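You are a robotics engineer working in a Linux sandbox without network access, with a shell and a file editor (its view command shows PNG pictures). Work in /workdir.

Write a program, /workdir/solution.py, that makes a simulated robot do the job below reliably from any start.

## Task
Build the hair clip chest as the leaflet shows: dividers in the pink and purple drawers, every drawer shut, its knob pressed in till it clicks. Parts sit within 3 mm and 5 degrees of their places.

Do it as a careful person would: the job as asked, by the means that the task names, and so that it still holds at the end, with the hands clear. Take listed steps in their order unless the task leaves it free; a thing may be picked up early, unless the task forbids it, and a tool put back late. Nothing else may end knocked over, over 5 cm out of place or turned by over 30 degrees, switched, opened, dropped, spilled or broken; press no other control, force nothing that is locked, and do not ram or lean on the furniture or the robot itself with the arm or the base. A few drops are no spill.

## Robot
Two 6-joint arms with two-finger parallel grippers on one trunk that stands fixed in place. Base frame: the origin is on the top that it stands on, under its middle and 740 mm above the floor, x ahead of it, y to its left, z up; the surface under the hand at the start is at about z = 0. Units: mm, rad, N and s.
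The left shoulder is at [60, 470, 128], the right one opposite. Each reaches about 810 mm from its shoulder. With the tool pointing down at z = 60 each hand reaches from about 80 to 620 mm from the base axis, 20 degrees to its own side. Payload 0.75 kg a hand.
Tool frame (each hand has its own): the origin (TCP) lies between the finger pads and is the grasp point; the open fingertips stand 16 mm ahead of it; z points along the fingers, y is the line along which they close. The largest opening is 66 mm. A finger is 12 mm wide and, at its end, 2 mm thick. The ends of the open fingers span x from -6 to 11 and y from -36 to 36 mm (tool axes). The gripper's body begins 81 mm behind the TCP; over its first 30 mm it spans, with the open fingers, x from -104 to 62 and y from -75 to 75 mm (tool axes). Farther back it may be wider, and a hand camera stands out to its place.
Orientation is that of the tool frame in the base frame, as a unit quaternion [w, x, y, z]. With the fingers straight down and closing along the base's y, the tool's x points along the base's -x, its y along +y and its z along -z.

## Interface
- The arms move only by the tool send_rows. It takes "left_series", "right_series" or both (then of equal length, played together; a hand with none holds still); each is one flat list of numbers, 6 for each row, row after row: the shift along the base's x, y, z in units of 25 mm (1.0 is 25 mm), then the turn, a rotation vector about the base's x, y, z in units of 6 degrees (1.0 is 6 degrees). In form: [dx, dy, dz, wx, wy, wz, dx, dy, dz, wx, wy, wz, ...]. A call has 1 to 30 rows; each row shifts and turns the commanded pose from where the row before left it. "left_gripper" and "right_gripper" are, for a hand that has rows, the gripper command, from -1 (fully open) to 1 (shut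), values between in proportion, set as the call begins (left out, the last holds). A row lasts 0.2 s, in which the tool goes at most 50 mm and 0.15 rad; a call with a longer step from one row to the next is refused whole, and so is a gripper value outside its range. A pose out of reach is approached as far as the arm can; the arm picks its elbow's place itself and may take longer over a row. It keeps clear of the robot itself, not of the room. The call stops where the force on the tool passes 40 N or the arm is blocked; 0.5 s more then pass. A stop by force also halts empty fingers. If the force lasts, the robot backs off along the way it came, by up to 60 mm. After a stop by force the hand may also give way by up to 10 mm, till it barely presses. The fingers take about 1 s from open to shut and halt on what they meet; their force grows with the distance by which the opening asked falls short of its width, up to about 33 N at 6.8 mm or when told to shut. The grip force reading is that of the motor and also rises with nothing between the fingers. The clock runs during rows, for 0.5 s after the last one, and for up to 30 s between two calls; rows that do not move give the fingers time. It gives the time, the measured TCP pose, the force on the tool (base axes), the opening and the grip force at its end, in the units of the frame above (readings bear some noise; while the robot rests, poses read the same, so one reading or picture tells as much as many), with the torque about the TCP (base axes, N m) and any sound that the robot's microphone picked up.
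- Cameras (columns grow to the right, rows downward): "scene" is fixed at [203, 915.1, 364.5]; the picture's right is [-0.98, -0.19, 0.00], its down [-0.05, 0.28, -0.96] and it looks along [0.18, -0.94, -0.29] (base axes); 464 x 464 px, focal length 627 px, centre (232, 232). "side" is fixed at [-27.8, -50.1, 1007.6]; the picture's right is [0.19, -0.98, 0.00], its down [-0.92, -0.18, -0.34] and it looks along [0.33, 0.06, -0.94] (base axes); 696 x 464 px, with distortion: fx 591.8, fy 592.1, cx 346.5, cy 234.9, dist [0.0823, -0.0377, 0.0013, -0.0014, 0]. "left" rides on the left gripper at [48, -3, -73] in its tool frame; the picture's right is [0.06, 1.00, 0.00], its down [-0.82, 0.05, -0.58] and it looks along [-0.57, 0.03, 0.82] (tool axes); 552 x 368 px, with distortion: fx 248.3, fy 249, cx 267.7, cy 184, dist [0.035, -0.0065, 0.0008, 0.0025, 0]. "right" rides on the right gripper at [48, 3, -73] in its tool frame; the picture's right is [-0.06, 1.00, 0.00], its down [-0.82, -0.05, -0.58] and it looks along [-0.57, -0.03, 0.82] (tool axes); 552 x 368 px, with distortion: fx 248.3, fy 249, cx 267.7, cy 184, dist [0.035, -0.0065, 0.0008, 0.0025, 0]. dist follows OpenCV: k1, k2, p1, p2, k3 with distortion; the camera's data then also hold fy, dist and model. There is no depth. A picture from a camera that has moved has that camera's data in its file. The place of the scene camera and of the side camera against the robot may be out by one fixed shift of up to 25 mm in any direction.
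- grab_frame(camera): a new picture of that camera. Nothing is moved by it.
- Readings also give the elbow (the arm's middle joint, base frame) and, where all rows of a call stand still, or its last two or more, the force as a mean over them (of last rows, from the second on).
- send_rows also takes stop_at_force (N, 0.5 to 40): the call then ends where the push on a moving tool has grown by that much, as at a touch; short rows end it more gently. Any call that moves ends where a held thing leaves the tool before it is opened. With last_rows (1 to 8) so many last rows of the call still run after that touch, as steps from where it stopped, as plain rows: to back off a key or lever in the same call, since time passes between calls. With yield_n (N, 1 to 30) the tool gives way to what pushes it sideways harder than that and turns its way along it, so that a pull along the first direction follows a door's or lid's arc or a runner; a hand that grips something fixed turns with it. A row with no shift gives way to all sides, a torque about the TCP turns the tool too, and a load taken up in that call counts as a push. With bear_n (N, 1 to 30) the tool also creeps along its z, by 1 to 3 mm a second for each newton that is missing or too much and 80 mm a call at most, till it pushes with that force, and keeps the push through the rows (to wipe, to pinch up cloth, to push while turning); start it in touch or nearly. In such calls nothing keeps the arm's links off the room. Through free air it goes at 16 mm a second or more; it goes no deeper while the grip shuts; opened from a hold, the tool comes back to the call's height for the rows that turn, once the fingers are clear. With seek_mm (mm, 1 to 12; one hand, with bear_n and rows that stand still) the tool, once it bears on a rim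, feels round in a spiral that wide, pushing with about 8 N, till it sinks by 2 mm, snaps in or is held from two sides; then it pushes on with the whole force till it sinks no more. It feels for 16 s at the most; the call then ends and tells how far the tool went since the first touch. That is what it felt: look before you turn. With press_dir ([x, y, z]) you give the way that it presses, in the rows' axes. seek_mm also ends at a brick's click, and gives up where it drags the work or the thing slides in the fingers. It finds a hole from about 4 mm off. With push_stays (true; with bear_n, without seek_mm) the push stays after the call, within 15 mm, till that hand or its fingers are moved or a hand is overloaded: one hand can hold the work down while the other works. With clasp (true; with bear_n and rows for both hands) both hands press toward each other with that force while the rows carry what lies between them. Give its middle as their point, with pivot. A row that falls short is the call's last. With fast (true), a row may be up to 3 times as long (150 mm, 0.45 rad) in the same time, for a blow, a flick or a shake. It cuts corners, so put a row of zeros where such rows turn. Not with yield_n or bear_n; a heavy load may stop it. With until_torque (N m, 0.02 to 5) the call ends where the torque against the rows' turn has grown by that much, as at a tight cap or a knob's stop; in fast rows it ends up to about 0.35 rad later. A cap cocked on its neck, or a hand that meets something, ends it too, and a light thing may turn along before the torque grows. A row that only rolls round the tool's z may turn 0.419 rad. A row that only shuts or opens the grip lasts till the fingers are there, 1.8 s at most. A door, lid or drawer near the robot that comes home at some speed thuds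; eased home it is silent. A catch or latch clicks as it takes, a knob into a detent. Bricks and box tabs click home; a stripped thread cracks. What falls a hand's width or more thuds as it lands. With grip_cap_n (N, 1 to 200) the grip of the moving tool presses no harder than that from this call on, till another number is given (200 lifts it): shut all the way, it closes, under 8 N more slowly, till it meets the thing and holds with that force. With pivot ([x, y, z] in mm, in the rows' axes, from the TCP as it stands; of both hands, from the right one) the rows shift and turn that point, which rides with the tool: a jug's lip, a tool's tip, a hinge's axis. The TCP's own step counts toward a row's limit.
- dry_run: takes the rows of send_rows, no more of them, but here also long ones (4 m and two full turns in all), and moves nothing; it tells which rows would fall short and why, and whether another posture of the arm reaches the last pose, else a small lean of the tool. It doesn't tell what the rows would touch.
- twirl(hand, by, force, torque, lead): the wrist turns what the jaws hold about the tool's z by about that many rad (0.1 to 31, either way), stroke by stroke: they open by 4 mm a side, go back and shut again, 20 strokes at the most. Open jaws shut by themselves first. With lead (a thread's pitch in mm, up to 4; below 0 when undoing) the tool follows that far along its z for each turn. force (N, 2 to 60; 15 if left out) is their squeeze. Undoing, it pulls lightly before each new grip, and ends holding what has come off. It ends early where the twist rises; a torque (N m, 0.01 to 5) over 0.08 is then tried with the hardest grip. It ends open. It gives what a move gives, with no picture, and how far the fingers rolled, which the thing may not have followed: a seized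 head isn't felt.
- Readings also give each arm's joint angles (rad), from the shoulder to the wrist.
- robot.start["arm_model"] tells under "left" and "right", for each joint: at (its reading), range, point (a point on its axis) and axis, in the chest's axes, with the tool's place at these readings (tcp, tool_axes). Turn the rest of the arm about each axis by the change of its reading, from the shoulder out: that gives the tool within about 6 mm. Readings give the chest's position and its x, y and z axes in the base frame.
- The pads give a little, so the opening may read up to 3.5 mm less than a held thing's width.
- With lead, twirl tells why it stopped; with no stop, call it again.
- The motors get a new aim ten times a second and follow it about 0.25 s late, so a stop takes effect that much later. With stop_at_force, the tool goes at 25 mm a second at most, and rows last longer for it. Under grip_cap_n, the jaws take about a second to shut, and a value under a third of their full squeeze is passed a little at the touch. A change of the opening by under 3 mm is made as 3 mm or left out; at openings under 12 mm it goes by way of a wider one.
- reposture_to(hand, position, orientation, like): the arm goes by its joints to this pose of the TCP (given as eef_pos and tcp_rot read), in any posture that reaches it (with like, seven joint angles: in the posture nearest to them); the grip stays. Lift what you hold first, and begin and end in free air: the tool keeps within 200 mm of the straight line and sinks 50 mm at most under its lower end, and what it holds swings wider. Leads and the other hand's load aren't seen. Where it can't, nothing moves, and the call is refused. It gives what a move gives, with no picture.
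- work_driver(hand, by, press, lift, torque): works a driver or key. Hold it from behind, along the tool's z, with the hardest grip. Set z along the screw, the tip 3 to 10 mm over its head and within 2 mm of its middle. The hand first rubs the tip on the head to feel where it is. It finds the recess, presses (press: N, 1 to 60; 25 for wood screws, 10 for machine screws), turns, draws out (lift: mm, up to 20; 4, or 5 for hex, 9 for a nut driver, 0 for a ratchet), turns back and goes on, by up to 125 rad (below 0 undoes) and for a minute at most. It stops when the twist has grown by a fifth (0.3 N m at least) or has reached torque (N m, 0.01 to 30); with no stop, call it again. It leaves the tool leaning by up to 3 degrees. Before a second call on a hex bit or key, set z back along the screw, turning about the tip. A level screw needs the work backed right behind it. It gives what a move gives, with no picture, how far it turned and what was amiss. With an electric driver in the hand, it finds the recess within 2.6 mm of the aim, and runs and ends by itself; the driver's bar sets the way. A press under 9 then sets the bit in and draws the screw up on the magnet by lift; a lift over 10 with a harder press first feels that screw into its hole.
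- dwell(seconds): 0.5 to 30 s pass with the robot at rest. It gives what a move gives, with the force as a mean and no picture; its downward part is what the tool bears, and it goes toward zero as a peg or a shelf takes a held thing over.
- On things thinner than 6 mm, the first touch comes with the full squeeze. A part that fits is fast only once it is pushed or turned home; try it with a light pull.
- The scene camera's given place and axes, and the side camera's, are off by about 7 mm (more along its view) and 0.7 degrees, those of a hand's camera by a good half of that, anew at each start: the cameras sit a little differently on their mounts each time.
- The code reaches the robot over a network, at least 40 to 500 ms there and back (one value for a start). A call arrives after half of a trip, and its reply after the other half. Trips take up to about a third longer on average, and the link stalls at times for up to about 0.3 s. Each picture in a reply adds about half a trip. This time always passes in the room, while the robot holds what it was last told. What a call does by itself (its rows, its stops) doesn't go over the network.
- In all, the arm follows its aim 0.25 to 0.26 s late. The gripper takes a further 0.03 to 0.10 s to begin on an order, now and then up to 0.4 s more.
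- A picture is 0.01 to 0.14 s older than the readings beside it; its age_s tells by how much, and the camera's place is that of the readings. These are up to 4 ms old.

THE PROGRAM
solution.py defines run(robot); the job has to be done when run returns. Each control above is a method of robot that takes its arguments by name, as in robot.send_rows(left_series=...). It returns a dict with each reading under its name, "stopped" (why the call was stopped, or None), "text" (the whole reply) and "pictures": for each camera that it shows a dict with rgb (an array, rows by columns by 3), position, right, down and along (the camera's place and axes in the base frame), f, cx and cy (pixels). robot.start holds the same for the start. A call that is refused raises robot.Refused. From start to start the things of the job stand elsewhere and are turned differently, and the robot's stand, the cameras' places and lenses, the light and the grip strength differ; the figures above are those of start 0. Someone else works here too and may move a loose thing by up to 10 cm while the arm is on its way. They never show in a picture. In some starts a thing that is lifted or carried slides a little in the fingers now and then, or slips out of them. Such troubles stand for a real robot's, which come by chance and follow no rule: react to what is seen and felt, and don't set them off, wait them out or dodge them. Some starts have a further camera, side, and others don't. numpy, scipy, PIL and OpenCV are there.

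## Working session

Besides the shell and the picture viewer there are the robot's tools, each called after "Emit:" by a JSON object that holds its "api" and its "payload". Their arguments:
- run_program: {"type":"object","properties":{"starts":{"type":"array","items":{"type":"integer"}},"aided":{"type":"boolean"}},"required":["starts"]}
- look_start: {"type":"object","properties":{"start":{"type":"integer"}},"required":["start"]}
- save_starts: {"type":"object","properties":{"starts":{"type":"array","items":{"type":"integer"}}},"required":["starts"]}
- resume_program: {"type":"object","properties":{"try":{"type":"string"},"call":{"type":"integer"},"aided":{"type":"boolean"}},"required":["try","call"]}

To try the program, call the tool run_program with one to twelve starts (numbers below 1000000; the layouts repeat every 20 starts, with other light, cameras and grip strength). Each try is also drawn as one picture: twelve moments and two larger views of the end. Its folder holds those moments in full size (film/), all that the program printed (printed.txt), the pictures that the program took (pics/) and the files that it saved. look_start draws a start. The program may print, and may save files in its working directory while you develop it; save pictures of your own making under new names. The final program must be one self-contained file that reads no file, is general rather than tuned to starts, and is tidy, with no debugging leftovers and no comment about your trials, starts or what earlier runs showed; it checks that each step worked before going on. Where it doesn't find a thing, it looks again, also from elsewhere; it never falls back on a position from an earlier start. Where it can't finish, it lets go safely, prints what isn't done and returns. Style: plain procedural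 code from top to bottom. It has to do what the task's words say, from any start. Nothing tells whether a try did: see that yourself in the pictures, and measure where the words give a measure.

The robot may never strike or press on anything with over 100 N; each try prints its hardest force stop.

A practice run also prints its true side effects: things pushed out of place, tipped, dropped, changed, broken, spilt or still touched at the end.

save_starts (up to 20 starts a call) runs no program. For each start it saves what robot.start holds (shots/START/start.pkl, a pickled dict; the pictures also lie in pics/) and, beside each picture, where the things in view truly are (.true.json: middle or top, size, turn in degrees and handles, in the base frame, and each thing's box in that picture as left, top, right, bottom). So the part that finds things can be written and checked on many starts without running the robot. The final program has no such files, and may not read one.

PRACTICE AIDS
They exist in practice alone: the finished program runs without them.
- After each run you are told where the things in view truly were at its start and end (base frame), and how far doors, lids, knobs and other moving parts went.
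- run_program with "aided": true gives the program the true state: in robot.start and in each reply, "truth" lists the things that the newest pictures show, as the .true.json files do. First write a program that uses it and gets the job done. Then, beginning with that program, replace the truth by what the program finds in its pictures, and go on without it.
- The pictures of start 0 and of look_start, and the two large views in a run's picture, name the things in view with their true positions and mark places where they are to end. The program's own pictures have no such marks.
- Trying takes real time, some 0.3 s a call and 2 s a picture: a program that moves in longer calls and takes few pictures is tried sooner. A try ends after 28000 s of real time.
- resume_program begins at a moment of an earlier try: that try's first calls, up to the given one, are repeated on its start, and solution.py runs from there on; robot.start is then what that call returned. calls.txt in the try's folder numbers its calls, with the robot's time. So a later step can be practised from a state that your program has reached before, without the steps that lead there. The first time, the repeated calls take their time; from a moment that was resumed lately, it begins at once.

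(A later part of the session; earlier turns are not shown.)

```bash
cd /workdir && cat src/e_filter*
```

```text
# ---------------------------------------------------------------- the filter
# Per arm it keeps 24 numbers: joint offsets, flex under weight, a local joint error, the camera's mount.
# Per part it keeps a pose: in the base frame, or in the tool's axes while a hand holds the part.

parts = {}
belief = {}
strays = {}
GOOD_FIT = dict(base=0.5, tier=0.5, top=0.55, purple=0.55, green=0.55, pink=0.55, divider=0.45, knob=0.45)


def sigmas(along, turn):
    """A covariance from standard deviations along the axes (mm) and about them (degrees)."""
    return np.diag(np.r_[along * np.ones(3), np.radians(turn) * np.ones(3)] ** 2)


def set_up_filter(start):
    for kind, count in COUNTS.items():
        for k in range(count):
            name = kind if count == 1 else "%s %d" % (kind, k + 1)
            parts[name] = dict(kind=kind, slot=48 + 6 * len(parts), pose=np.eye(4), hand=None, carrier=None,
                               lost=True, racked=False, built=False)
    belief["P"] = np.zeros((48 + 6 * len(parts),) * 2)
    for k, (hand, arm) in enumerate(arms.items()):
        picture = start["pictures"][hand]
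        balance_colours(hand, picture)
        arm["slot"] = 24 * k
        block = np.diag(np.r_[[0.04] * 6, [0.0, 0.002, 0.003, 0.02, 0.02, 0.0], [LOCAL_ERROR] * 6, np.zeros(6)] ** 2)
        block[18:, 18:] = find_mount(hand, picture, start)
        belief["P"][24 * k:24 * k + 24, 24 * k:24 * k + 24] = block


def put(name, T, spread, hand=None):
    """Sets a part's pose anew."""
    part, P = parts[name], belief["P"]
    own = slice(part["slot"], part["slot"] + 6)
    P[own], P[:, own] = 0, 0
    P[own, own] = spread
    part.update(pose=T, hand=hand, lost=False)


def loosen(names, spread):
    """Allows that the parts have moved as one, by spread in the axes of the first."""
    G = np.zeros((len(belief["P"]), 6))
    for name in names:
        G[parts[name]["slot"]:parts[name]["slot"] + 6] = adjoint(inverse(where(name)) @ where(names[0]))
    belief["P"] += G @ spread @ G.T


def attach(name, carrier, place, spread):
    """Sets a part down at a place in the axes of another, and counts it to the chest."""
    put(name, where(carrier) @ place, spread)
    P, A = belief["P"], adjoint(inverse(place))
    own, other = (slice(parts[n]["slot"], parts[n]["slot"] + 6) for n in (name, carrier))
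    P[own] = A @ P[other]
    P[:, own] = P[:, other] @ A.T
    P[own, own] += spread
    parts[name].update(built=True, carrier=carrier)


def respin(name, side):
    """Counts a symmetric part as turned to another of its like sides."""
    part, P, A = parts[name], belief["P"], adjoint(inverse(side))
    own = slice(part["slot"], part["slot"] + 6)
    P[own] = A @ P[own]
    P[:, own] = P[:, own] @ A.T
    part["pose"] = part["pose"] @ side


def where(name):
    part = parts[name]
    return tool(part["hand"]) @ part["pose"] if part["hand"] else part["pose"]


def camera(hand):
    return tool(hand) @ arms[hand]["mount"]


def arm_rows(hand, T, with_mount):
    """How the filter's numbers move a frame at T that rides on the hand, in that frame's axes."""
    arm = arms[hand]
    at, J = jacobian(hand, true_joints(hand))
    J = adjoint(inverse(T) @ at) @ J
    G = np.zeros((6, len(belief["P"])))
    G[:, arm["slot"]:arm["slot"] + 18] = np.c_[J, J * weight_torque(hand, arm["q"]), J]
    if with_mount:
        G[:, arm["slot"] + 18:arm["slot"] + 24] = adjoint(inverse(T) @ at @ arm["mount"])
    return G


def expect(hand, name):
    """The part's pose in the camera's axes, and how the filter's numbers move it."""
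    part, T = parts[name], where(name)
    G = -arm_rows(hand, T, True)
    G[:, part["slot"]:part["slot"] + 6] = np.eye(6)
    if part["hand"]:
        G += arm_rows(part["hand"], T, False)
    return inverse(camera(hand)) @ T, G


def absorb(hand, name, fit):
    """Corrects the filter by a fit of the part in the hand's picture."""
    P, A = belief["P"], fit["rows"]
    noise = np.eye(6) + A @ sigmas(0.08, 0.06) @ A.T
    done = np.zeros(len(P))
    for _ in range(3):
        T, G = expect(hand, name)
        H = A @ G
        gain = np.linalg.solve(H @ P @ H.T + noise, H @ P).T
        step = gain @ (fit["miss"] - A @ step_to(fit["pose"], T) + H @ done) - done
        done += step
        for arm in arms.values():
            own = step[arm["slot"]:arm["slot"] + 24]
            arm.update(offset=arm["offset"] + own[:6], flex=arm["flex"] + own[6:12], local=arm["local"] + own[12:18],
                       mount=nudge(arm["mount"], own[18:]))
        for part in parts.values():
            part["pose"] = nudge(part["pose"], step[part["slot"]:part["slot"] + 6])
    P -= gain @ H @ P
    belief["P"] = (P + P.T) / 2


def surprise(hand, name, fit, extra=0):
    """The squared distance, in standard deviations, between a fit and what the filter expected."""
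    T, G = expect(hand, name)
    A = fit["rows"]
    miss = fit["miss"] - A @ step_to(fit["pose"], T)
    return miss @ np.linalg.solve(np.eye(6) + A @ (G @ belief["P"] @ G.T + sigmas(0.12, 0.1) + extra) @ A.T, miss)


def age_arms():
    """Forgets the local joint errors as the arms move on."""
    P = belief["P"]
    for hand, arm in arms.items():
        own, kept = slice(arm["slot"] + 12, arm["slot"] + 18), local_share(hand, arm["q"])
        P[own] *= kept
        P[:, own] *= kept
        P[own, own] += np.eye(6) * (1 - kept ** 2) * LOCAL_ERROR ** 2
        arm.update(local=arm["local"] * kept, looked=arm["q"])


def look(robot, hand):
    picture = robot.grab_frame(camera=hand)["pictures"][hand]
    age_arms()
    return make_view(hand, picture)


def blockers_of(hand, name, T):
    """The other known parts that may hide a part at T from the hand's camera, in the camera's axes."""
    to_camera = inverse(camera(hand))
    found = [("rack", T)] if parts[name]["racked"] else []
    for other, part in parts.items():
        if other != name and not part["lost"]:
            place = to_camera @ where(other)
            share = np.clip(place[:3, 3] @ T[:3, 3] / (T[:3, 3] @ T[:3, 3]), 0, 1)
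            if norm(place[:3, 3] - share * T[:3, 3]) < 160:
                found.append((part["kind"], place))
    return found


def measure(view, name, extra=0):
    """Fits a known part where the filter expects it, give or take extra. Returns the fit, or None."""
    hand = view["hand"]
    T, G = expect(hand, name)
    spread = 2 * G @ belief["P"] @ G.T + sigmas(0.3, 0.3) + extra
    return fit_part(view, parts[name]["kind"], T, spread, blockers_of(hand, name, T))


def upright(T, spread):
    """A spread given in the base's axes, in those of T."""
    A = np.kron(np.eye(2), T[:3, :3].T)
    return A @ spread @ A.T


def play(name, slack):
    """The spread of a part that has moved by about slack: between the pads, in its seat or on the table."""
    part = parts[name]
    if part["hand"]:
        A = adjoint(inverse(part["pose"]) @ pose(PAD))
        return A @ sigmas(np.array([0.6, 0.1, 0.6]) * slack, np.array([0.6, 2.0, 0.3]) * slack) @ A.T
    if part["built"] and COLOUR[part["kind"]] != "wood":
        return sigmas(slack * (Y if part["kind"] in DRAWERS else Z), 0)
    return upright(where(name), sigmas(slack * (X + Y), 0.6 * slack * Z))


def moves_with(name):
    """The part and those that go along when it moves."""
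    whole = parts[name]["built"] and COLOUR[parts[name]["kind"]] == "wood"
    return [name] + [other for other, part in parts.items()
                     if other != name and part["built"] and (whole or part["carrier"] == name)]


def sight(view, name, slacks=(0, 3, 9)):
    """Measures a part and corrects the filter, allowing that it moved if it must have. Tells whether it showed."""
    hand, part = view["hand"], parts[name]
    slides = part["built"] and part["kind"] in DRAWERS
    own = sigmas(0.35, 0.3) + play(name, 10 * slides)
    best, merit = None, GOOD_FIT[part["kind"]] - 0.08 * part["built"]
    for slack in slacks:
        fit = measure(view, name, play(name, slack))
        note(view, name, slack, fit)
        if fit and fit["support"] > (3 if part["kind"] == "knob" else 8) and surprise(hand, name, fit, own + play(name, slack + 1)) < 30:
            doubt = (0.2 if part["built"] else 0.12) * (surprise(hand, name, fit, own) > 30)
            if fit["quality"] - doubt > merit:
                best, merit = fit, fit["quality"] - doubt
        if merit > GOOD_FIT[part["kind"]] + 0.1 and (slack or not slides):
            break
    if best and surprise(hand, name, best) > 22:
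        loosen([name], sigmas(0.35, 0.3))
        slack = next((slack for slack in (0.5, 1, 2, 4, 8) if surprise(hand, name, best, play(name, slack)) < 15), 16)
        loosen(moves_with(name), play(name, 2 * slack))
        log('    moved', name, slack)
    if best:
        absorb(hand, name, best)
    return best is not None


# ---------------------------------------------------------------- finding parts

def known():
    return [name for name, part in parts.items() if not part["lost"] and not part["hand"]]


def loose(kind):
    return [name for name in known() if parts[name]["kind"] == kind and not parts[name]["built"]]


def lost(kind):
    return [name for name, part in parts.items() if part["kind"] == kind and part["lost"]]


def lose(name):
    """Counts a part as lost, and keeps in mind where it was last."""
    strays[parts[name]["kind"]] = where(name)[:3, 3] * (X + Y)
    put(name, where(name), sigmas(3, 3))
    parts[name].update(lost=True, built=False, carrier=None)


def bounds(kind, T):
    """The least and the greatest corner of the box round a part at T."""
    form = shape(kind)
    middle, half = carry(T, (form["low"] + form["high"]) / 2), np.abs(T[:3, :3]) @ (form["high"] - form["low"]) / 2
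    return middle - half, middle + half


def taken(eye, point):
    """Whether a known part stands at the point, or a part of the chest hides it from the eye."""
    for name in known():
        form, into = shape(parts[name]["kind"]), inverse(where(name))
        box, p = np.c_[form["low"] - 5, form["high"] + 5].reshape(1, 6), carry(into, [point])
        if inside(box, p)[0] or (parts[name]["built"] and hidden(box, carry(into, eye), p)[0]):
            return True
    return False


def guesses(view, kind, rest, count):
    """Poses, from the rest pose shifted and turned on the table, where the picture has the part's colour and outline."""
    rng = np.random.default_rng(0)
    tint = colour_mask(view, "ridge" if kind == "divider" else COLOUR[kind])
    rows, columns = np.nonzero(tint > 0.7)
    if len(rows) < 12:
        return []
    low, high = bounds("tier", shift(z=PLINTH) @ rest) if kind == "base" else bounds(kind, rest)
    high[2] -= dict(base=0, top=28).get(kind, 0)
    level_seen = high[2] if kind == "divider" else (low[2] + high[2]) / 2
    eye, pick = camera(view["hand"]), rng.integers(len(rows), size=15000)
    d = rays(view, np.c_[columns[pick], rows[pick]]) @ eye[:3, :3].T
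    spots = eye[:3, 3] + d * ((level_seen - eye[2, 3]) / np.minimum(d[:, 2], -1e-3))[:, None]
    spots = spots[(spots[:, 0] > 70) & (spots[:, 0] < 545) & (np.abs(spots[:, 1]) < 600)]
    if not len(spots):
        return []
    yaws = rng.uniform(0, np.pi, len(spots))
    ring = np.array([(x, y) for x in (-1, -0.5, 0, 0.5, 1) for y in (-1, -0.5, 0, 0.5, 1) if max(abs(x), abs(y)) == 1])
    soft = blur(np.where(view["free"], tint, 0.4), 1.0 if kind in ("divider", "knob") else 2.0)

    def tint_at(flat, z):
        x = spots[:, :1] + np.outer(np.cos(yaws), flat[:, 0]) - np.outer(np.sin(yaws), flat[:, 1])
        y = spots[:, 1:2] + np.outer(np.sin(yaws), flat[:, 0]) + np.outer(np.cos(yaws), flat[:, 1])
        points = carry(inverse(eye), np.stack([x, y, 0 * x + z], -1))
        return np.where(in_view(view, points), sample(soft, project(view, points)), 0.4)

    half = (high - low)[:2] / 2
    within, around = ring * np.maximum(half - 4, 0), ring * (half + 6)
    score = (tint_at(within, high[2]) + tint_at(within, level_seen)).mean(1) / 2
    beside = np.minimum(tint_at(around, high[2]), tint_at(around, low[2]))
    score -= beside.max(1) if kind == "divider" else beside.mean(1)
    if kind == "knob":
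        flips = range(0, 360, 30 if rest[2, 2] < 0.9 else 360)
    else:
        flips = (0,) if kind in ("top", "divider") else (0, 180)
    found = []
    while len(found) < count * len(flips) and score.max() > 0.25:
        k = score.argmax()
        if not taken(eye[:3, 3], spots[k] - 2 * Z):
            found += [pose(spots[k]) @ spin(Z, np.degrees(yaws[k]) + flip) @ shift(*-(low + high)[:2] / 2, -level_seen) @ rest
                      for flip in flips]
        close = np.linalg.norm(spots - spots[k], axis=1) < max(14, 0.6 * half.min())
        score[close & ((np.abs(np.sin(yaws - yaws[k])) < 0.5) | (kind == "knob"))] = -1
    return found


def merit_of(fit):
    """The edges that a fit explains, less those that it misses."""
    return fit["support"] * (1 - 0.8 * (1 / fit["quality"] - 1)) if fit and fit["quality"] > 0.1 else -np.inf


def try_guess(view, name, T):
    """Fits a lost part near the guess T, which holds in the picture but leaves the distance and the tilt open."""
    put(name, T, np.zeros((6, 6)))
    parts[name].update(lost=True, racked=parts[name]["kind"] in ("divider", "knob") and T[2, 2] > 0.9)
    seen, G = expect(view["hand"], name)
    doubt = np.diag(upright(inverse(T), G @ belief["P"] @ G.T))
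    ray = np.r_[(T[:3, 3] - camera(view["hand"])[:3, 3]), 0, 0, 0]
    spread = sigmas(np.array([3, 3, 1]), np.array([0, 0, 8])) + np.diag(np.r_[0, 0, 0, doubt[3:5] + 2e-5, 0])
    spread += np.outer(ray, ray) * (doubt[2] + 4) / ray[2] ** 2
    return fit_part(view, parts[name]["kind"], seen, upright(T, spread), blockers_of(view["hand"], name, seen))


def second_guesses(view, name, T):
    """Where a first fit from the guess T has the part, set back on its rest along the line of sight; also front to back."""
    fit, eye = try_guess(view, name, T), camera(view["hand"])
    if not fit or fit["quality"] < 0.45:
        return []
    if parts[name]["kind"] in ("divider", "knob"):
        return [T]
    seen = eye @ fit["pose"]
    ray = seen[:3, 3] - eye[:3, 3]
    T = pose(eye[:3, 3] + ray * (T[2, 3] - eye[2, 3]) / ray[2]) @ spin(Z, heading(seen))
    return [T] if parts[name]["kind"] == "top" else [T, T @ spin(Z, 180)]


def discover(view, kinds):
    """Enters the lost parts of these kinds, which share a colour, that the picture shows well."""
    hand, tries = view["hand"], []
    for kind in kinds:
        missing = lost(kind)
        for rest in RESTS[kind] if missing else []:
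            first = guesses(view, kind, rest, len(missing) + 2 + 2 * (kind in ("base", "top", "divider")))
            for T in [T for guess in first for T in second_guesses(view, missing[0], guess)]:
                fit = try_guess(view, missing[0], T)
                if fit and fit["quality"] > 0.62 and in_view(view, carry(fit["pose"], shape(kind)["edges"][:, :3])).mean() > 0.7:
                    tries.append((merit_of(fit), kind, T, fit, parts[missing[0]]["racked"]))
    for merit, kind, T, fit, racked in sorted(tries, key=lambda entry: -entry[0]):
        middle = np.mean(bounds(kind, camera(hand) @ fit["pose"]), axis=0)
        if lost(kind) and merit > 2 and not taken(camera(hand)[:3, 3], middle):
            name = lost(kind)[0]
            height = 0.5 if kind == "base" else 3 if parts["base"]["built"] and not racked else 1.5
            put(name, T, upright(T, sigmas(np.array([40, 40, height]), np.array([0.2, 0.2, 30]))))
            parts[name].update(racked=racked, lost=surprise(hand, name, fit) > 30)
            note(view, name, -1, fit)
            if not parts[name]["lost"]:
                absorb(hand, name, fit)


def share_in_view(view, name):
    return in_view(view, carry(expect(view["hand"], name)[0], shape(parts[name]["kind"])["edges"][:, :3])).mean()


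def take_stock(view):
    """Measures the known large parts that a picture shows, and looks in it for the lost parts."""
    for name in known():
        if parts[name]["kind"] not in ("divider", "knob") and not parts[name]["built"] and share_in_view(view, name) > 0.7:
            sight(view, name, (0,))
    for kinds in (["purple"], ["green"], ["pink"], ["base", "tier", "top"], ["divider"], ["knob"]):
        discover(view, kinds)
```

```bash
cd /workdir && cat src/f_hands*
```

```text
# ---------------------------------------------------------------- moving among the parts

PARK = dict(left=shift(250, 300, 230) @ DOWN, right=shift(270, -300, 230) @ DOWN)
BODY = np.array([(x, y, z) for x in np.linspace(-104, 62, 8) for y in np.linspace(-75, 75, 7) for z in (-81, -110)]
                + [(x, y, -62) for x in (30, 64) for y in (-21, 0, 21)]
                + [(x, y, z) for x in (-35, 35) for y in (-35, 35) for z in (-140, -170, -200)])


def other_hand(hand):
    return "left" if hand == "right" else "right"


def held(hand):
    return next((name for name, part in parts.items() if part["hand"] == hand), None)


def clashes(points, margin, but=None):
    """Whether any of the points comes within the margin of a known part."""
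    for name in known():
        form, p = shape(parts[name]["kind"]), carry(inverse(where(name)), points)
        if name != but and ((p > form["low"] - margin) & (p < form["high"] + margin)).all(1).any():
            return True
    return False


def cramped(T, name):
    """Whether the gripper's body at T is too near the table, the robot's pole or any part but the one named."""
    points = carry(T, BODY)
    near_pole = np.linalg.norm(points[:, :2], axis=1) < np.where(points[:, 2] < 120, 66, 25)
    return points[:, 2].min() < 13 or near_pole.any() or clashes(points, np.array([12, 12, 4]), name)


def stop_leaning(robot, hand):
    """Takes the hand off the chest if it holds that down."""
    arm = arms[hand]
    if arm["leaning"] is not None:
        push, arm["leaning"] = arm["leaning"], None
        bear(robot, hand, arm["q"], push, 0 * push)
        move(robot, hand, shift(z=35) @ tool(hand), pace=10)


def travel(robot, hand, goal):
    """Rises till all is clear, crosses by the joints so that the wrist turns the way it can, and comes down to the goal."""
    stop_leaning(robot, hand)
    here, name = tool(hand), held(hand)
    points = np.vstack([BODY, *finger_points(FINGER_HULLS[0], arms[hand]["width"])]
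                       + ([carry(parts[name]["pose"], shape(parts[name]["kind"])["edges"][::5, :3])] if name else []))
    for height in np.arange(min(here[2, 3], goal[2, 3]), 330, 15):
        up, over = (shift(z=max(0.0, height - T[2, 3])) @ T for T in (here, goal))
        rise, end = line(hand, true_joints(hand), [up], 15.0), solve(hand, over)
        if end is None:
            raise Trouble("a pose is out of reach")
        count = int(max(np.abs(end - rise[-1]).max() / 0.11, norm(over[:3, 3] - up[:3, 3]) / 28)) + 2
        across = []
        for f in (1 - np.cos(np.linspace(0, np.pi, count + 1)[1:])) / 4 + np.linspace(0, 0.5, count + 1)[1:]:
            between = rise[-1] + (end - rise[-1]) * f
            T = chain(hand, between)[0]
            raised = solve(hand, shift(z=max(0.0, height - T[2, 3])) @ T, between)
            across.append(between if raised is None else raised)
        swept = np.vstack([carry(chain(hand, q)[0], points) for q in rise[-1:] + across])
        if swept[:, 2].min() > 45 and not clashes(swept, np.array([25, 25, 18])):
            break
    drive(robot, hand, [readings_for(hand, q) for q in rise + across + line(hand, end, [goal], 15.0)])


def park(robot, hand):
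    if norm(tool(hand)[:3, 3] - PARK[hand][:3, 3]) > 40:
        travel(robot, hand, PARK[hand])


def make_way(robot, hand, point):
    """Parks the other hand, unless that holds the chest down well away from the point."""
    other = other_hand(hand)
    if arms[other]["leaning"] is None or point[1] < tool(other)[1, 3] + 130:
        park(robot, other)


def grasps(point, turns, leans):
    """Tool poses in a part's axes with the pads at the point, each with a cost: the first lean is the best."""
    return [(shift(*point) @ spin(Z, turn) @ spin(Y, -lean) @ DOWN @ pose(-PAD), abs(lean - leans[0]) / 100)
            for turn in turns for lean in leans]


def easiest(hand, options, *places):
    """The grasp that strains the arm least with the part at and just above these places, and its cost."""
    costs = [cost + strain(hand, *[shift(z=rise) @ T @ G for T in places for rise in (0, 45)]) for G, cost in options]
    return options[int(np.argmin(costs))][0], min(costs)


# ---------------------------------------------------------------- looking for parts

SURVEY_ROWS = (318, 200, 430)


def look_down(robot, hand, point, distance, leans=(0, 15, 30, 45)):
    """A picture from above with the point clear of the fingers, or None if the arm can't get there."""
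    options = [(G @ shift(0.325 * distance - 17, 0, -distance), cost + 0.3 * (turn != 0)) for turn in (0, 40, -40, 80, -80)
               for G, cost in grasps((0, 0, 0), (turn,), leans)]
    costs = [cost + strain(hand, pose(point) @ G) for G, cost in options]
    if min(costs) == np.inf:
        return None
    make_way(robot, hand, point)
    travel(robot, hand, pose(point) @ options[int(np.argmin(costs))][0])
    set_grip(robot, hand, 66)
    return look(robot, hand)


def survey(robot, rows, kind=None):
    """Looks the table over in rows, with each hand on its own side, till a part of the kind is found."""
    for hand in arms:
        park(robot, hand)
    for x in rows:
        for hand, lanes in (("left", (370, 215, 60)), ("right", (-60, -215, -370))):
            for y in lanes:
                view = look_down(robot, hand, (x, y, 0), 220, (-10, 5, 20, 35))
                if view:
                    take_stock(view)
                if kind and loose(kind):
                    return


def look_for(robot, hand, kind, point, distance):
    """Looks at a point, with the other hand if need be. Returns the parts of the kind that it makes out afresh."""
    view = look_down(robot, hand, point, distance) or look_down(robot, other_hand(hand), point, distance)
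    if not view:
        return []
    for name in loose(kind):
        parts[name]["lost"] = share_in_view(view, name) > 0.7 and not sight(view, name, (0,))
    others = loose(kind)
    discover(view, [kind])
    return [name for name in loose(kind) if name not in others]


def find(robot, hand, kind):
    """A loose part of the kind, freshly made out from close above. One that has strayed comes first."""
    for tries in range(6):
        seen = []
        if kind in strays:
            spot = strays.pop(kind)
            for ahead in (0, -90, 70):
                seen = seen or look_for(robot, hand, kind, spot + ahead * X, 240)
        if not loose(kind):
            survey(robot, SURVEY_ROWS, kind)
        if not loose(kind):
            break
        name = min(seen or loose(kind), key=lambda name: norm(where(name)[:2, 3] - (250, 0)))
        spot = np.mean(bounds(kind, where(name)), axis=0)
        lose(name)
        seen = look_for(robot, hand, kind, spot, max(130, 2.1 * norm(shape(kind)["high"][:2])) * (1 + 0.1 * tries))
        if seen:
            del strays[kind]
            return min(seen, key=lambda other: norm(where(other)[:3, 3] - spot))
    raise Trouble("no loose " + kind + " part is to be seen")


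def sight_all(robot, hand, *names):
    """Takes a picture and measures the parts in it. Returns those that did not show."""
    view = look(robot, hand)
    return [name for name in names if not sight(view, name)]


def must_see(robot, hand, *names):
    """Measures the parts, if need be again from higher up. A loose one that does not show counts as lost."""
    unseen = sight_all(robot, hand, *names)
    if unseen:
        move(robot, hand, shift(z=15) @ tool(hand), pace=8)
        unseen = sight_all(robot, hand, *unseen)
    for name in unseen:
        if not parts[name]["built"] and not parts[name]["hand"]:
            lose(name)
        raise Trouble(name + " is not where it was")


# ---------------------------------------------------------------- taking and placing

# Per kind: grasps, the width between the pads, and the opening on the way in.
GRIPS = dict(base=(grasps((0, 0, PLINTH + STOREY - 16), (90, -90), (0, 15, -15, 25, -25, 35, -35)), 6, 34),
             tier=(grasps((0, 0, STOREY - 14), (90,), (0, 10, 20, 30, 40)), 6, 30),
             top=(grasps((0, 0, 30), (180,), (-20, -30, -40)), 12, 30),
             divider=(grasps((0, 0, 25), (90,), (0, 10, 20, 30, 40)), 49, 62),
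             knob=(grasps((0, 0, 16), (0,), (45, 52)), 15, 25),
             **dict.fromkeys(DRAWERS, (grasps((0, -34, 18), (90,), (0, 10, -10, 20)), 56, 66)))
# The like for shifting a part that lies too awkwardly for those.
SPARE_GRIPS = dict(knob=(grasps((0, 0, 16), (0,), (90, 70, 110, 52, 128)), 15, 25),
                   **dict.fromkeys(DRAWERS, (grasps((0, -44, 27), (0, 180), (0, 20, -20, 35, -35)), 6, 26)))
SIDE_STEPS = ((0, 0), (0, 0), (1, 0), (-1, 0), (0, 1), (0, -1), (1, 1), (-1, -1), (1, -1), (-1, 1), (2, 0), (-2, 0), (0, 2), (0, -2))


def grip_holds(hand):
    return -3.8 < arms[hand]["width"] - arms[hand]["gripped"] < 1.5


def choose_grasp(hands, name, options, *places):
    """The hand and the grasp that take a part to the places most easily, if need be by another of its like sides."""
    choices = [(np.inf, None, None, shift())]
    for side in LIKE_SIDES.get(parts[name]["kind"], [shift()]):
        T = where(name) @ side
        roomy = [(G, cost) for G, cost in options if not cramped(T @ G, name)]
        for hand in hands if roomy else ():
            G, cost = easiest(hand, roomy, T, *places)
            choices.append((cost, hand, G, side))
    _, hand, G, side = min(choices, key=lambda choice: choice[0])
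    respin(name, side)
    return hand, G


def take_hold(hand, name, G):
    """Enters a part as held: the pads centre it and square it, and leave the rest as it stood."""
    parts[name].update(origin=where(name), grasp=G, racked=False)
    G = nudge(G, step_to(G, inverse(where(name)) @ tool(hand)) * (1, 0, 1, 0, 1, 0))
    A = adjoint(G @ pose(PAD))
    put(name, inverse(G), A @ sigmas(np.array([1.0, 0.5, 1.0]), np.array([2.0, 2.0, 1.5])) @ A.T, hand=hand)


def pick(robot, hand, name, G, width, opening):
    """Looks at the part twice on the way in, grips it and checks the grip."""
    make_way(robot, hand, where(name)[:3, 3])
    travel(robot, hand, where(name) @ G @ shift(z=-65))
    set_grip(robot, hand, 66)
    must_see(robot, hand, name)
    set_grip(robot, hand, opening)
    move(robot, hand, where(name) @ G @ shift(z=-26), pace=12)
    must_see(robot, hand, name)
    goal = where(name) @ G
    arms[hand].update(way_out=[goal @ shift(z=-40)], gripped=width)
    move(robot, hand, goal @ shift(z=-20), goal, pace=7)
    settle(robot, hand, goal, 0.9, PAD)
    log('  pick miss', name, step_to(tool(hand), goal) * [1, 1, 1, 57, 57, 57])
    set_grip(robot, hand, 0)
    if not grip_holds(hand):
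        set_grip(robot, hand, opening)
        raise Trouble("the grip on " + name + " failed")
    take_hold(hand, name, G)
    arms[hand]["way_out"] = []


def spare_place(kind):
    """A free place before the chest where a drawer can stand or a knob can lie."""
    rest = shift(z=7.5) @ spin(Y, -90) @ spin(Z, 180) if kind == "knob" else shift()
    places = [where("base") @ shift(x, -150) @ rest for x in (0, -50, 50)]
    return min(places, key=lambda place: clashes(place[None, :3, 3], 25))


def shift_aside(robot, name):
    """Takes a part any way that it can be reached, and puts it down in the open."""
    kind = parts[name]["kind"]
    options, width, opening = SPARE_GRIPS.get(kind, ([], 0, 0))
    hand, G = choose_grasp(arms, name, options, spare_place(kind))
    if hand is None:
        raise Trouble(name + " is out of reach")
    pick(robot, hand, name, G, width, opening)
    move(robot, hand, shift(z=25) @ tool(hand), pace=6)
    set_down(robot, hand)


def fetch(robot, hand, kind, *places):
    """Finds a part of the kind that is to go to the places, picks it up and lifts it clear, unless the hand holds one."""
    options, width, opening = GRIPS[kind]
    for other in arms:
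        if held(other) and (other != hand or arms[other]["gripped"] != width):
            set_down(robot, other)
    for _ in range(3):
        if held(hand):
            return held(hand)
        name = find(robot, hand, kind)
        G = choose_grasp([hand], name, options, *places)[1]
        if G is None:
            shift_aside(robot, name)
        else:
            pick(robot, hand, name, G, width, opening)
            move(robot, hand, shift(z=25) @ tool(hand), pace=6)
    if not held(hand):
        raise Trouble("no " + kind + " part can be taken")
    return held(hand)


def holding(name, place):
    """The tool pose that has the held part at the place."""
    return place @ inverse(parts[name]["pose"])


def offset(name, place, point=(0, 0, 0)):
    """How far a point of the part is from where the place has it, in the place's axes."""
    return carry(inverse(place) @ where(name), point) - point


def line_up(robot, hand, name, mouth, way, side_step, point=(0, 0, 0)):
    """Brings the held part just before the mouth of its seat, or a step to the side of that.

    way is the direction that leads in, in the part's axes. Returns a function that gives the tool's pose with the
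    part so many mm in.
    """
    aside = 0.7 * np.array(side_step) @ [axis for axis in (X, Y, Z) if abs(axis @ way) < 0.5]
    settle(robot, hand, holding(name, mouth @ pose(aside - 2.5 * way)), 0.45, carry(parts[name]["pose"], point))
    before, stand = tool(hand), offset(name, mouth, point)
    log('  before', stand, turn_of(inverse(mouth) @ where(name)) * 57.3, aside)
    if norm(stand - aside + 2.5 * way) > 4.5:
        raise Trouble(name + " can't be lined up")
    return lambda depth: pose(mouth[:3, :3] @ (aside + depth * way - stand)) @ before


def work_in(robot, hand, name, at, way, watch, eye=None, point=(0, 0, 0), push=5.5, depth=2.2, force=0):
    """Pushes the held part into its seat, at least by the depth; at() is its pose at the mouth.

    Before each push the camera of the hand named eye measures the parts to watch.
    """
    for side_step in SIDE_STEPS:
        sight_all(robot, eye or hand, *watch)
        along, load = line_up(robot, hand, name, at(), way, side_step, point), force * at()[:3, :3] @ way
        press(robot, hand, tool(hand), along(push))
        log('  pressed', offset(name, at(), point))
        if force:
            bear(robot, hand, arms[hand]["q"], 0 * load, load)
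            log('  borne', offset(name, at(), point))
        if offset(name, at(), point) @ way > depth:
            return
        if force:
            bear(robot, hand, arms[hand]["q"], load, 0 * load)
        press(robot, hand, tool(hand), along(-4), pace=3)
    raise Trouble(name + " does not go in")


def set_down(robot, hand):
    """Puts the held part down: a drawer or a knob in the open, any other where it stood."""
    name, kind = held(hand), parts[held(hand)]["kind"]
    place = spare_place(kind) if kind in SPARE_GRIPS else parts[name]["origin"]
    goal = place @ parts[name]["grasp"]
    goal[2, 3] += max(0.0, place[2, 3] - (goal @ parts[name]["pose"])[2, 3])
    make_way(robot, hand, place[:3, 3])
    travel(robot, hand, shift(z=30) @ goal)
    press(robot, hand, shift(z=30) @ goal, goal, pace=5)
    set_grip(robot, hand, min(66, arms[hand]["width"] + 18))
    put(name, place, sigmas(3, 3))
    lose(name)
    move(robot, hand, tool(hand) @ shift(z=-50), pace=10)


def back_out(robot, hand):
    """Notes a dropped part, leaves the work the way the hand came, and makes sure of the arm's command."""
    arm, name = arms[hand], held(hand)
    way_out, arm["way_out"] = arm["way_out"], []
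    if name:
        take_readings(robot.dwell(seconds=1))
    if name and not grip_holds(hand):
        lose(name)
    if arm["leaning"] is None:
        move(robot, hand, *way_out or [shift(z=15) @ tool(hand)], pace=8)
        take_command(robot, hand)


def recover(robot, afresh):
    """After trouble: backs both hands out, trusts the filter less, and puts held parts down to begin afresh."""
    for hand, arm in arms.items():
        offsets = np.arange(arm["slot"], arm["slot"] + 6)
        belief["P"][offsets, offsets] += 0.003 ** 2
    for action in (back_out, set_down) if afresh else (back_out,):
        for hand in arms:
            try:
                if action is back_out or (held(hand) and parts[held(hand)]["kind"] != "divider"):
                    action(robot, hand)
            except (Trouble, robot.Refused) as trouble:
                print("Trouble:", trouble)
```

```bash
cd /workdir && cat src/g_steps*
```

```text
# ---------------------------------------------------------------- the steps of the leaflet

def chest_spot():
    """Where both arms reach the chest, clear of the trays on either side, and the middle of the lane between those."""
    y = where("base")[1, 3]
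    edges = np.array([corner[1] for name in known() if name != "base" for corner in bounds(parts[name]["kind"], where(name))])
    right, left = edges[edges < y].max(initial=y - 200), edges[edges > y].min(initial=y + 200)
    y = min(max(0, right + 115), left - 133)
    return shift(346 + 0.22 * min(y, 0), y) @ spin(Z, -90 + 0.28 * min(y, 0)), (left + right) / 2


def base_route(hand, G, share):
    """The base's poses on the way to its spot. It makes a share of its turn in the lane, the way that the wrist can."""
    start, (spot, lane) = where("base"), chest_spot()
    ends = [solve(hand, T @ G) for T in (start, spot)]
    turn = 0.0
    if share == 1 and ends[0] is not None and ends[1] is not None:
        turn = np.degrees(ends[0][5] - ends[1][5]) * jacobian(hand, ends[0])[1][5, 5]
    turn = share * (turn + wrap(heading(spot) - heading(start) - turn))
    stops = [(lane, f) for f in (0, 1 / 3, 2 / 3, 1)] + [(spot[1, 3], 1)]
    return [start, shift(z=6) @ start] + [shift(spot[0, 3], y, start[2, 3] + 6) @ spin(Z, heading(start) + turn * f) for y, f in stops]


def plan_base():
    """The hand, the grasp and the share of the turn that take the base toward its spot with least strain."""
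    plans = []
    for G, cost in GRIPS["base"][0]:
        for hand in arms if not cramped(where("base") @ G, "base") else ():
            for share in (1, 0.5, 0):
                route = base_route(hand, G, share)
                poses = [T @ G for T in route] + [route[0] @ G @ shift(z=-65), shift(z=70) @ route[-1] @ G]
                plans.append((cost + 3 * (1 - share) + strain(hand, *poses) / 3, hand, G, share))
    best = min(plans, key=lambda plan: plan[0], default=[np.inf])
    if best[0] == np.inf:
        raise Trouble("the base is out of reach")
    return best[1:]


def slide_base(robot, hand, G, share):
    """Takes the base by its middle wall and leads it just over the table."""
    pick(robot, hand, "base", G, *GRIPS["base"][1:])
    route = base_route(hand, inverse(parts["base"]["pose"]), share)
    table = route[0][2, 3]
    try:
        press(robot, hand, *[holding("base", T) for T in route], pace=12)
        beyond = pose(np.clip(route[-1][:3, 3] - where("base")[:3, 3], -15, 15) * (X + Y)) @ route[-1]
        press(robot, hand, holding("base", route[-1]), holding("base", beyond), pace=5)
        press(robot, hand, holding("base", beyond), shift(z=table - where("base")[2, 3]) @ tool(hand), pace=5)
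        log('  base', offset("base", route[-1]), share, hand)
    finally:
        put("base", shift(*where("base")[:2, 3], table) @ spin(Z, heading(where("base"))),
            sigmas(np.array([3, 3, 1]), np.array([0.3, 0.3, 2])))
        set_grip(robot, hand, 40)
        move(robot, hand, shift(z=70) @ tool(hand))
    find(robot, hand, "base")


def place_base(robot):
    """Brings the base to where both arms reach it, with its front toward the robot."""
    find(robot, "left", "base")
    view = look_down(robot, "right", where("base")[:3, 3], 230)
    if view:
        sight(view, "base")
    for _ in range(3):
        spot = chest_spot()[0]
        slide_base(robot, *plan_base())
        log('  base end', offset("base", spot), where("base")[:3, 3], heading(where("base")))
        if norm(offset("base", spot)) < 14 and abs(wrap(heading(where("base")) - heading(spot))) < 8:
            break
    else:
        raise Trouble("the base does not follow")
    parts["base"]["built"] = True
    # The plinth tells the base from a tier, but its edges are too soft for fine work.
    edges = shape("base")["edges"]
    shape("base")["edges"] = edges[edges[:, 2] > PLINTH + 0.1]


def drawer_place(storey, side):
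    """A shut drawer's pose in the axes of its storey."""
    return shift(31.5 * side, -2.0, 3.5 + PLINTH * (storey == "base"))


def put_drawer(robot, colour, storey, side):
    """Slides a drawer in as far as the fingers let it go."""
    hand, rear = "right", (0, 47, 10)

    def at(out, up=0.0):
        return where(storey) @ drawer_place(storey, side) @ shift(0, -out, up)

    name = fetch(robot, hand, colour, at(110), at(30))
    travel(robot, hand, holding(name, at(125, 20)))
    must_see(robot, hand, name, storey)
    arms[hand]["way_out"] = [holding(name, at(105, 3))]
    move(robot, hand, holding(name, at(105, 3)), holding(name, at(99, 2.5)), pace=8)
    work_in(robot, hand, name, lambda: at(95, 2.5), Y, [storey, name], point=rear)
    press(robot, hand, *[holding(name, at(out, up)) for out, up in ((90, 2.5), (80, 2), (30, 2), (28, -0.5))], pace=5)
    log('  slid', offset(name, at(28), rear), turn_of(inverse(at(0)) @ where(name)) * 57.3)
    out = -offset(name, at(0))[1]
    if out > 38:
        raise Trouble(name + " sticks")
    set_grip(robot, hand, 66)
    attach(name, storey, drawer_place(storey, side) @ shift(y=-out), sigmas(np.array([0.4, 2, 0.3]), 0.4))
    arms[hand]["way_out"] = []
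    return name


def shut_drawer(robot, name, storey, side):
    """Pushes the drawer home with the fingertips."""
    hand = "right"
    tip = shift(0, -47, 17) @ spin(Z, 90) @ spin(Y, -25) @ DOWN @ shift(2.3, 0, -15.5)

    def at(out, up=0.0):
        return where(storey) @ drawer_place(storey, side) @ shift(0, -out, up)

    sight_all(robot, hand, storey, name)
    out = -offset(name, at(0))[1]
    move(robot, hand, shift(z=30) @ tool(hand), at(out + 12, 32) @ tip, at(out + 8) @ tip, pace=10)
    set_grip(robot, hand, 24)
    press(robot, hand, at(out + 8) @ tip, at(min(out, 8)) @ tip, at(-2.5) @ tip, at(-2.5) @ tip, pace=4)
    log('  home', step_to(at(0) @ tip, tool(hand)))
    attach(name, storey, drawer_place(storey, side), sigmas(np.array([0.4, 1.5, 0.3]), 0.3))
    above = [(tip @ spin(Y, 25 - lean), lean / 100) for lean in (0, 12, 25)]
    move(robot, hand, at(15) @ tip, at(15, 60) @ easiest(hand, above, at(15, 30))[0], pace=12)
    set_grip(robot, hand, 66)
    must_see(robot, hand, storey, name)
    log('  end', offset(name, at(0)), turn_of(inverse(at(0)) @ where(name)) * 57.3)
    if offset(name, at(0))[1] < -2:
        raise Trouble(name + " is not shut")


def put_divider(robot, drawer, storey):
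    """Leads a divider between the drawer's ribs and lets it slide down."""
    hand = "left"

    def at(z, forward=0):
        return where(drawer) @ shift(0, DIVIDER_PLACE[1, 3] - forward, z)

    name = fetch(robot, hand, "divider", at(12))
    travel(robot, hand, holding(name, at(52, 36)))
    must_see(robot, hand, storey, drawer, name)
    arms[hand]["way_out"] = [holding(name, at(48))]
    move(robot, hand, holding(name, at(48)), holding(name, at(38)), pace=6)
    work_in(robot, hand, name, lambda: at(DRAWER_HEIGHT), -Z, [storey, drawer, name], push=4.5)
    work_in(robot, hand, name, lambda: at(RIB_HEIGHT), -Z, [storey, drawer, name], depth=3)
    press(robot, hand, *[holding(name, at(z)) for z in (21.5, 17)])
    sight_all(robot, hand, storey, drawer, name)
    log('  in', offset(name, at(0)))
    if abs(offset(name, at(0))[1]) > 4:
        raise Trouble(name + " has missed its slot")
    set_grip(robot, hand, 62)
    attach(name, drawer, DIVIDER_PLACE, sigmas(np.array([0.7, 0.7, 3]), 1))
    arms[hand]["way_out"] = []
    return name


def divider_rise(robot, name, drawer, storey):
    """How high the divider stands over the drawer's floor, as seen from above; infinite if it does not show."""
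    view = look(robot, "left")
    sight(view, storey)
    sight(view, drawer)
    attach(name, drawer, DIVIDER_PLACE, sigmas(np.array([0.2, 0.2, 4]), 0.7))
    seen = sight(view, name, (0,))
    log('  end', seen, offset(name, where(drawer) @ DIVIDER_PLACE), turn_of(inverse(where(drawer)) @ where(name)) * 57.3)
    return offset(name, where(drawer) @ DIVIDER_PLACE)[2] if seen else np.inf


def seat_divider(robot, name, drawer, storey):
    """Checks that the divider stands on the drawer's floor, and presses it down if not."""
    hand = "left"
    above = shift(z=where(drawer)[2, 3] + 71 - tool(hand)[2, 3]) @ tool(hand)
    move(robot, hand, above, pace=8)
    if divider_rise(robot, name, drawer, storey) > 2:
        tip = above.copy()
        tip[:3, 3] = carry(where(drawer) @ DIVIDER_PLACE, (0, 0, 28)) - tip[:3, :3] @ (3, 0, 15.5)
        set_grip(robot, hand, 16)
        move(robot, hand, shift(z=20) @ tip, pace=8)
        press(robot, hand, shift(z=20) @ tip, shift(z=-5) @ tip, pace=3)
        touch = tool(hand)[2, 3] - tip[2, 3]
        log('  touch', touch)
        move(robot, hand, above, pace=8)
        set_grip(robot, hand, 62)
        if divider_rise(robot, name, drawer, storey) > 3 and touch > 5.5:
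            raise Trouble(name + " does not stand in its slot")
    attach(name, drawer, DIVIDER_PLACE, sigmas(0.4, 0.7))


def seat_on(storey):
    """The pose of the tier or top that sits on the storey, in the storey's axes."""
    return shift(z=STOREY + PLINTH * (storey == "base"))


def watch_seam(robot, storey):
    """Brings the right hand's camera to where it sees the storey's front and side, and what comes down on it."""
    hand, seat = "right", where(storey) @ seat_on(storey)
    stands = [seat @ shift(z=5) @ spin(Z, 180 - bearing) @ spin(Y, -60) @ DOWN @ pose(-PAD) @ shift(18, 0, -170)
              for bearing in (55, 48, 62, 69, 76, 41)]
    stand = stands[int(np.argmin([strain(hand, T, T @ shift(z=-50)) + 0.03 * k for k, T in enumerate(stands)]))]
    set_grip(robot, hand, 66)
    travel(robot, hand, stand @ shift(z=-50))
    arms[hand]["way_out"] = [stand @ shift(z=-50)]
    move(robot, hand, stand)
    must_see(robot, hand, storey)


def gap_under(name, storey):
    """How high the highest corner of a tier or the top stands over its seat."""
    return max(offset(name, where(storey) @ seat_on(storey), (x, y, 0))[2] for x in (-64, 64) for y in (-46, 46))


def put_on(robot, kind, storey):
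    """Presses a tier or the top onto the pegs of the storey below, while the other hand's camera watches."""
    hand = "left"

    def at(z):
        return where(storey) @ seat_on(storey) @ shift(z=z)

    name = fetch(robot, hand, kind, at(0))
    watch_seam(robot, storey)
    travel(robot, hand, holding(name, at(30)))
    must_see(robot, hand, name)
    must_see(robot, "right", storey, name)
    arms[hand]["way_out"] = [holding(name, at(22))]
    move(robot, hand, holding(name, at(22)), holding(name, at(11)), pace=6)
    work_in(robot, hand, name, lambda: at(6), -Z, [storey, name], eye="right", push=3, depth=3, force=14)
    bear(robot, hand, arms[hand]["q"], -8 * Z, -18 * Z)
    bear(robot, hand, arms[hand]["q"], -18 * Z, -2 * Z)
    sight_all(robot, "right", storey, name)
    log('  home', offset(name, at(0)), turn_of(inverse(at(0)) @ where(name)) * 57.3, gap_under(name, storey))
    if gap_under(name, storey) > 2.5:
        raise Trouble(name + " does not go down")
    set_grip(robot, hand, 30)
    attach(name, storey, seat_on(storey), sigmas(0.3, 0.25))
    arms[hand]["way_out"] = []
    return name


def check_on(robot, name, storey):
    """Lifts the hand away and checks that the tier or the top stays on the storey."""
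    move(robot, "left", shift(z=where(name)[2, 3] + 90 - tool("left")[2, 3]) @ tool("left"), pace=10)
    must_see(robot, "right", storey, name)
    log('  end', offset(name, where(storey) @ seat_on(storey)), gap_under(name, storey))
    if gap_under(name, storey) > 2.5:
        raise Trouble(name + " does not sit on " + storey)
    move(robot, "right", tool("right") @ shift(z=-50))
    arms["right"]["way_out"] = []


def hold_down(robot):
    """Sets the right hand's fingertips on the front of the top and leans on it, so that the chest stands firm."""
    hand = "right"
    if arms[hand]["leaning"] is not None:
        return

    def at(z):
        return where("top") @ shift(0, -24, 10 + z) @ spin(Z, 90) @ spin(X, 25) @ spin(Y, 15) @ DOWN @ shift(2.3, 0, -15.5)

    park(robot, "left")
    set_grip(robot, hand, 66)
    travel(robot, hand, at(45))
    must_see(robot, hand, "top")
    set_grip(robot, hand, 0)
    move(robot, hand, at(6), pace=8)
    press(robot, hand, at(6), at(-3))
    push = -20 * Z - 3 * where("top")[:3, 1]
    reply = bear(robot, hand, arms[hand]["q"], push / 6, push)
    arms[hand]["leaning"] = push
    log('  held', step_to(at(0), tool(hand)), reply["right_ft_force"])


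# Where the pin's tip is wiped to, about the hole as it is seen. Along x, the line of sight, that is least certain.
WIPES = ((0, 0), (-4, 0), (0, 0), (4, 0), (4, 2), (0, 2), (-4, 2), (-4, -2), (0, -2), (4, -2), (0, 0), (0, 0))


def hole(drawer, out):
    """The pose of a knob whose pin's tip is so far before the drawer's hole."""
    return where(drawer) @ shift(0, -47 - out, HOLE_HEIGHT) @ spin(X, 90) @ spin(Z, -70) @ shift(z=-0.7)


def ajar(drawer, storey):
    """How far the drawer stands out of its shut place."""
    return max(0.0, -offset(drawer, where(storey))[1] - 1.5)


def clicked():
    return any("snap" in sound or "click" in sound for sound in sounds)


def pin_depth(name, drawer):
    return -offset(name, hole(drawer, 0))[2]


def lead_pin(robot, name, drawer, storey):
    """Sets the pin on the hole and wipes it about till it sinks in. A drawer that is ajar shuts on the way."""
    hand = "left"
    for _ in range(3):
        sight_all(robot, hand, storey, drawer, name)
        along, out = line_up(robot, hand, name, hole(drawer, 0), -Z, (0, 0)), ajar(drawer, storey)
        press(robot, hand, tool(hand), along(out + 1.5))
        loosen([drawer], sigmas(np.array([0, 0.5 + out / 4, 0]), 0))
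        parts[drawer]["pose"] = where(drawer) @ shift(y=out)
        mouth, step = hole(drawer, 0), np.zeros(3)
        inward = -mouth[:3, 2]
        bear(robot, hand, arms[hand]["q"], 0 * inward, 5 * inward)
        for target in WIPES:
            log('  wipe', offset(name, mouth), target)
            if pin_depth(name, drawer) > 1.2 and not clicked():
                wipe(robot, hand, -unit(step), 8 * inward)
                log('  sunk', offset(name, mouth))
            if pin_depth(name, drawer) > 2.2 or clicked():
                return
            step = mouth[:3, :2] @ (target - offset(name, mouth)[:2])
            wipe(robot, hand, step, 5 * inward + 2 * unit(step))
        bear(robot, hand, arms[hand]["q"], 5 * inward, 0 * inward)
        press(robot, hand, tool(hand), along(out - 4.5), pace=3)
    raise Trouble(name + " does not find its hole")


def press_home(robot, inward, most):
    """Presses ever harder along a line, with so many N at most, till the knob clicks."""
    hand, start, force = "left", tool("left"), 4
    q = arms[hand]["q"]
    while force < most and not clicked():
        gone = (tool(hand)[:3, 3] - start[:3, 3]) @ inward
        log('  push', force, gone)
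        q = readings_for(hand, line(hand, true_joints(hand), [pose(inward * np.clip(gone + 1, 0, 3)) @ start], 50)[-1])
        bear(robot, hand, q, force * inward, (force + 4) * inward)
        force += 4
    log('  pushed', force, clicked())
    bear(robot, hand, q, force * inward, inward)


def beside(drawer, storey):
    """The shift that takes something before the drawer out to the chest's left."""
    return pose(where(storey)[:3, 0] * -(135 + offset(drawer, where(storey))[0]))


def insert_knob(robot, drawer, storey):
    """Brings a knob before the drawer from the side, presses it in and lets go."""
    hand = "left"
    name = fetch(robot, hand, "knob", hole(drawer, 0))
    hold_down(robot)
    before = holding(name, hole(drawer, 18))
    travel(robot, hand, beside(drawer, storey) @ before)
    arms[hand]["way_out"] = [before, beside(drawer, storey) @ before]
    move(robot, hand, before)
    if drawer in sight_all(robot, hand, storey, drawer, name):
        raise Trouble(drawer + " is not where it was")
    move(robot, hand, holding(name, hole(drawer, 5)), pace=6)
    sounds.clear()
    lead_pin(robot, name, drawer, storey)
    press_home(robot, -hole(drawer, 0)[:3, 2], 20)
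    if not clicked():
        sight_all(robot, hand, storey, drawer, name)
        log('  unclicked', pin_depth(name, drawer))
        if pin_depth(name, drawer) < 1.8:
            raise Trouble(name + " is not in its hole")
    attach(name, drawer, inverse(where(drawer)) @ hole(drawer, -4.9), sigmas(np.array([0.5, 0.5, 1.5]), 1))
    back = tool(hand) @ shift(z=-28)
    arms[hand]["way_out"] = [back, beside(drawer, storey) @ back]
    set_grip(robot, hand, 30)
    return name


def put_knob(robot, drawer, storey):
    """Fits the drawer's knob, and presses it with the fingertips if it has not clicked or the drawer has crept out."""
    hand = "left"
    name = next((name for name, part in parts.items() if part["kind"] == "knob" and part["carrier"] == drawer), None)
    if not held(hand):
        hold_down(robot)
    if name:
        back = where(name) @ parts[name]["grasp"] @ shift(z=-28)
        set_grip(robot, hand, 30)
        travel(robot, hand, beside(drawer, storey) @ back)
        arms[hand]["way_out"] = [back, beside(drawer, storey) @ back]
    else:
        name = insert_knob(robot, drawer, storey)
    back, aside = arms[hand]["way_out"]
    move(robot, hand, back, pace=10)
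    loosen([drawer, name], sigmas(np.array([0, 1.5, 0]), 0))
    if name in sight_all(robot, hand, storey, name) and not clicked():
        lose(name)
        raise Trouble(name + " has fallen out")
    out = ajar(drawer, storey)
    log('  end', offset(name, where(storey)), out)
    if out > 1.5 or not clicked():
        tip, inward = where(name) @ parts[name]["grasp"], -hole(drawer, 0)[:3, 2]
        tip[:3, 3] = carry(where(name), (0, 0, 20.2)) - tip[:3, :3] @ (6, 0, 15.5)
        near = pose(-5 * inward) @ tip
        set_grip(robot, hand, 0)
        move(robot, hand, near, pace=8)
        press(robot, hand, near, pose((out + 3) * inward) @ tip, pace=4)
        press_home(robot, inward, 28)
        press(robot, hand, tool(hand), near, back, pace=4)
    if not clicked():
        raise Trouble(name + " does not click")
    move(robot, hand, aside)
    arms[hand]["way_out"] = []


# ---------------------------------------------------------------- the job

def attempt(robot, step, *arguments):
    """Carries a step out, trying again after trouble."""
    for tries_left in (4, 3, 2, 1, 0):
        try:
            return step(robot, *arguments)
        except (Trouble, robot.Refused) as trouble:
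            print("Trouble:", trouble)
            log('TROUBLE', trouble)
            recover(robot, afresh=tries_left in (3, 1))
            if not tries_left:
                raise


def build(robot, to_do):
    """Goes through the leaflet, striking each finished stage off the list."""
    attempt(robot, survey, SURVEY_ROWS[:1])
    attempt(robot, place_base)
    storey, drawers = "base", []
    for colour in DRAWERS:
        pair = []
        for side in (-1, 1):
            pair.append(attempt(robot, put_drawer, colour, storey, side))
            attempt(robot, shut_drawer, pair[-1], storey, side)
        to_do.pop(0)
        if colour != "green":
            for drawer in pair:
                attempt(robot, seat_divider, attempt(robot, put_divider, drawer, storey), drawer, storey)
            to_do.pop(0)
        drawers += [(drawer, storey) for drawer in reversed(pair)]
        below, storey = storey, attempt(robot, put_on, "top" if colour == "pink" else "tier", storey)
        attempt(robot, check_on, storey, below)
        to_do.pop(0)
    for drawer, storey in drawers:
        attempt(robot, put_knob, drawer, storey)
    to_do.pop(0)


def clear_hands(robot):
    for hand in arms:
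        if held(hand):
            set_down(robot, hand)
    for hand in arms:
        park(robot, hand)


def run(robot):
    for state in (arms, parts, belief, strays, shapes, sounds):
        state.clear()
    set_up_arms(robot.start)
    set_up_filter(robot.start)
    to_do = ["purple drawers", "their dividers", "first tier", "green drawers", "second tier", "pink drawers",
             "their dividers", "top", "knobs"]
    try:
        for hand in arms:
            take_command(robot, hand)
        build(robot, to_do)
    except (Trouble, robot.Refused):
        print("Not done:", ", ".join(to_do))
    try:
        attempt(robot, clear_hands)
    except (Trouble, robot.Refused):
        print("The hands could not be cleared.")
```

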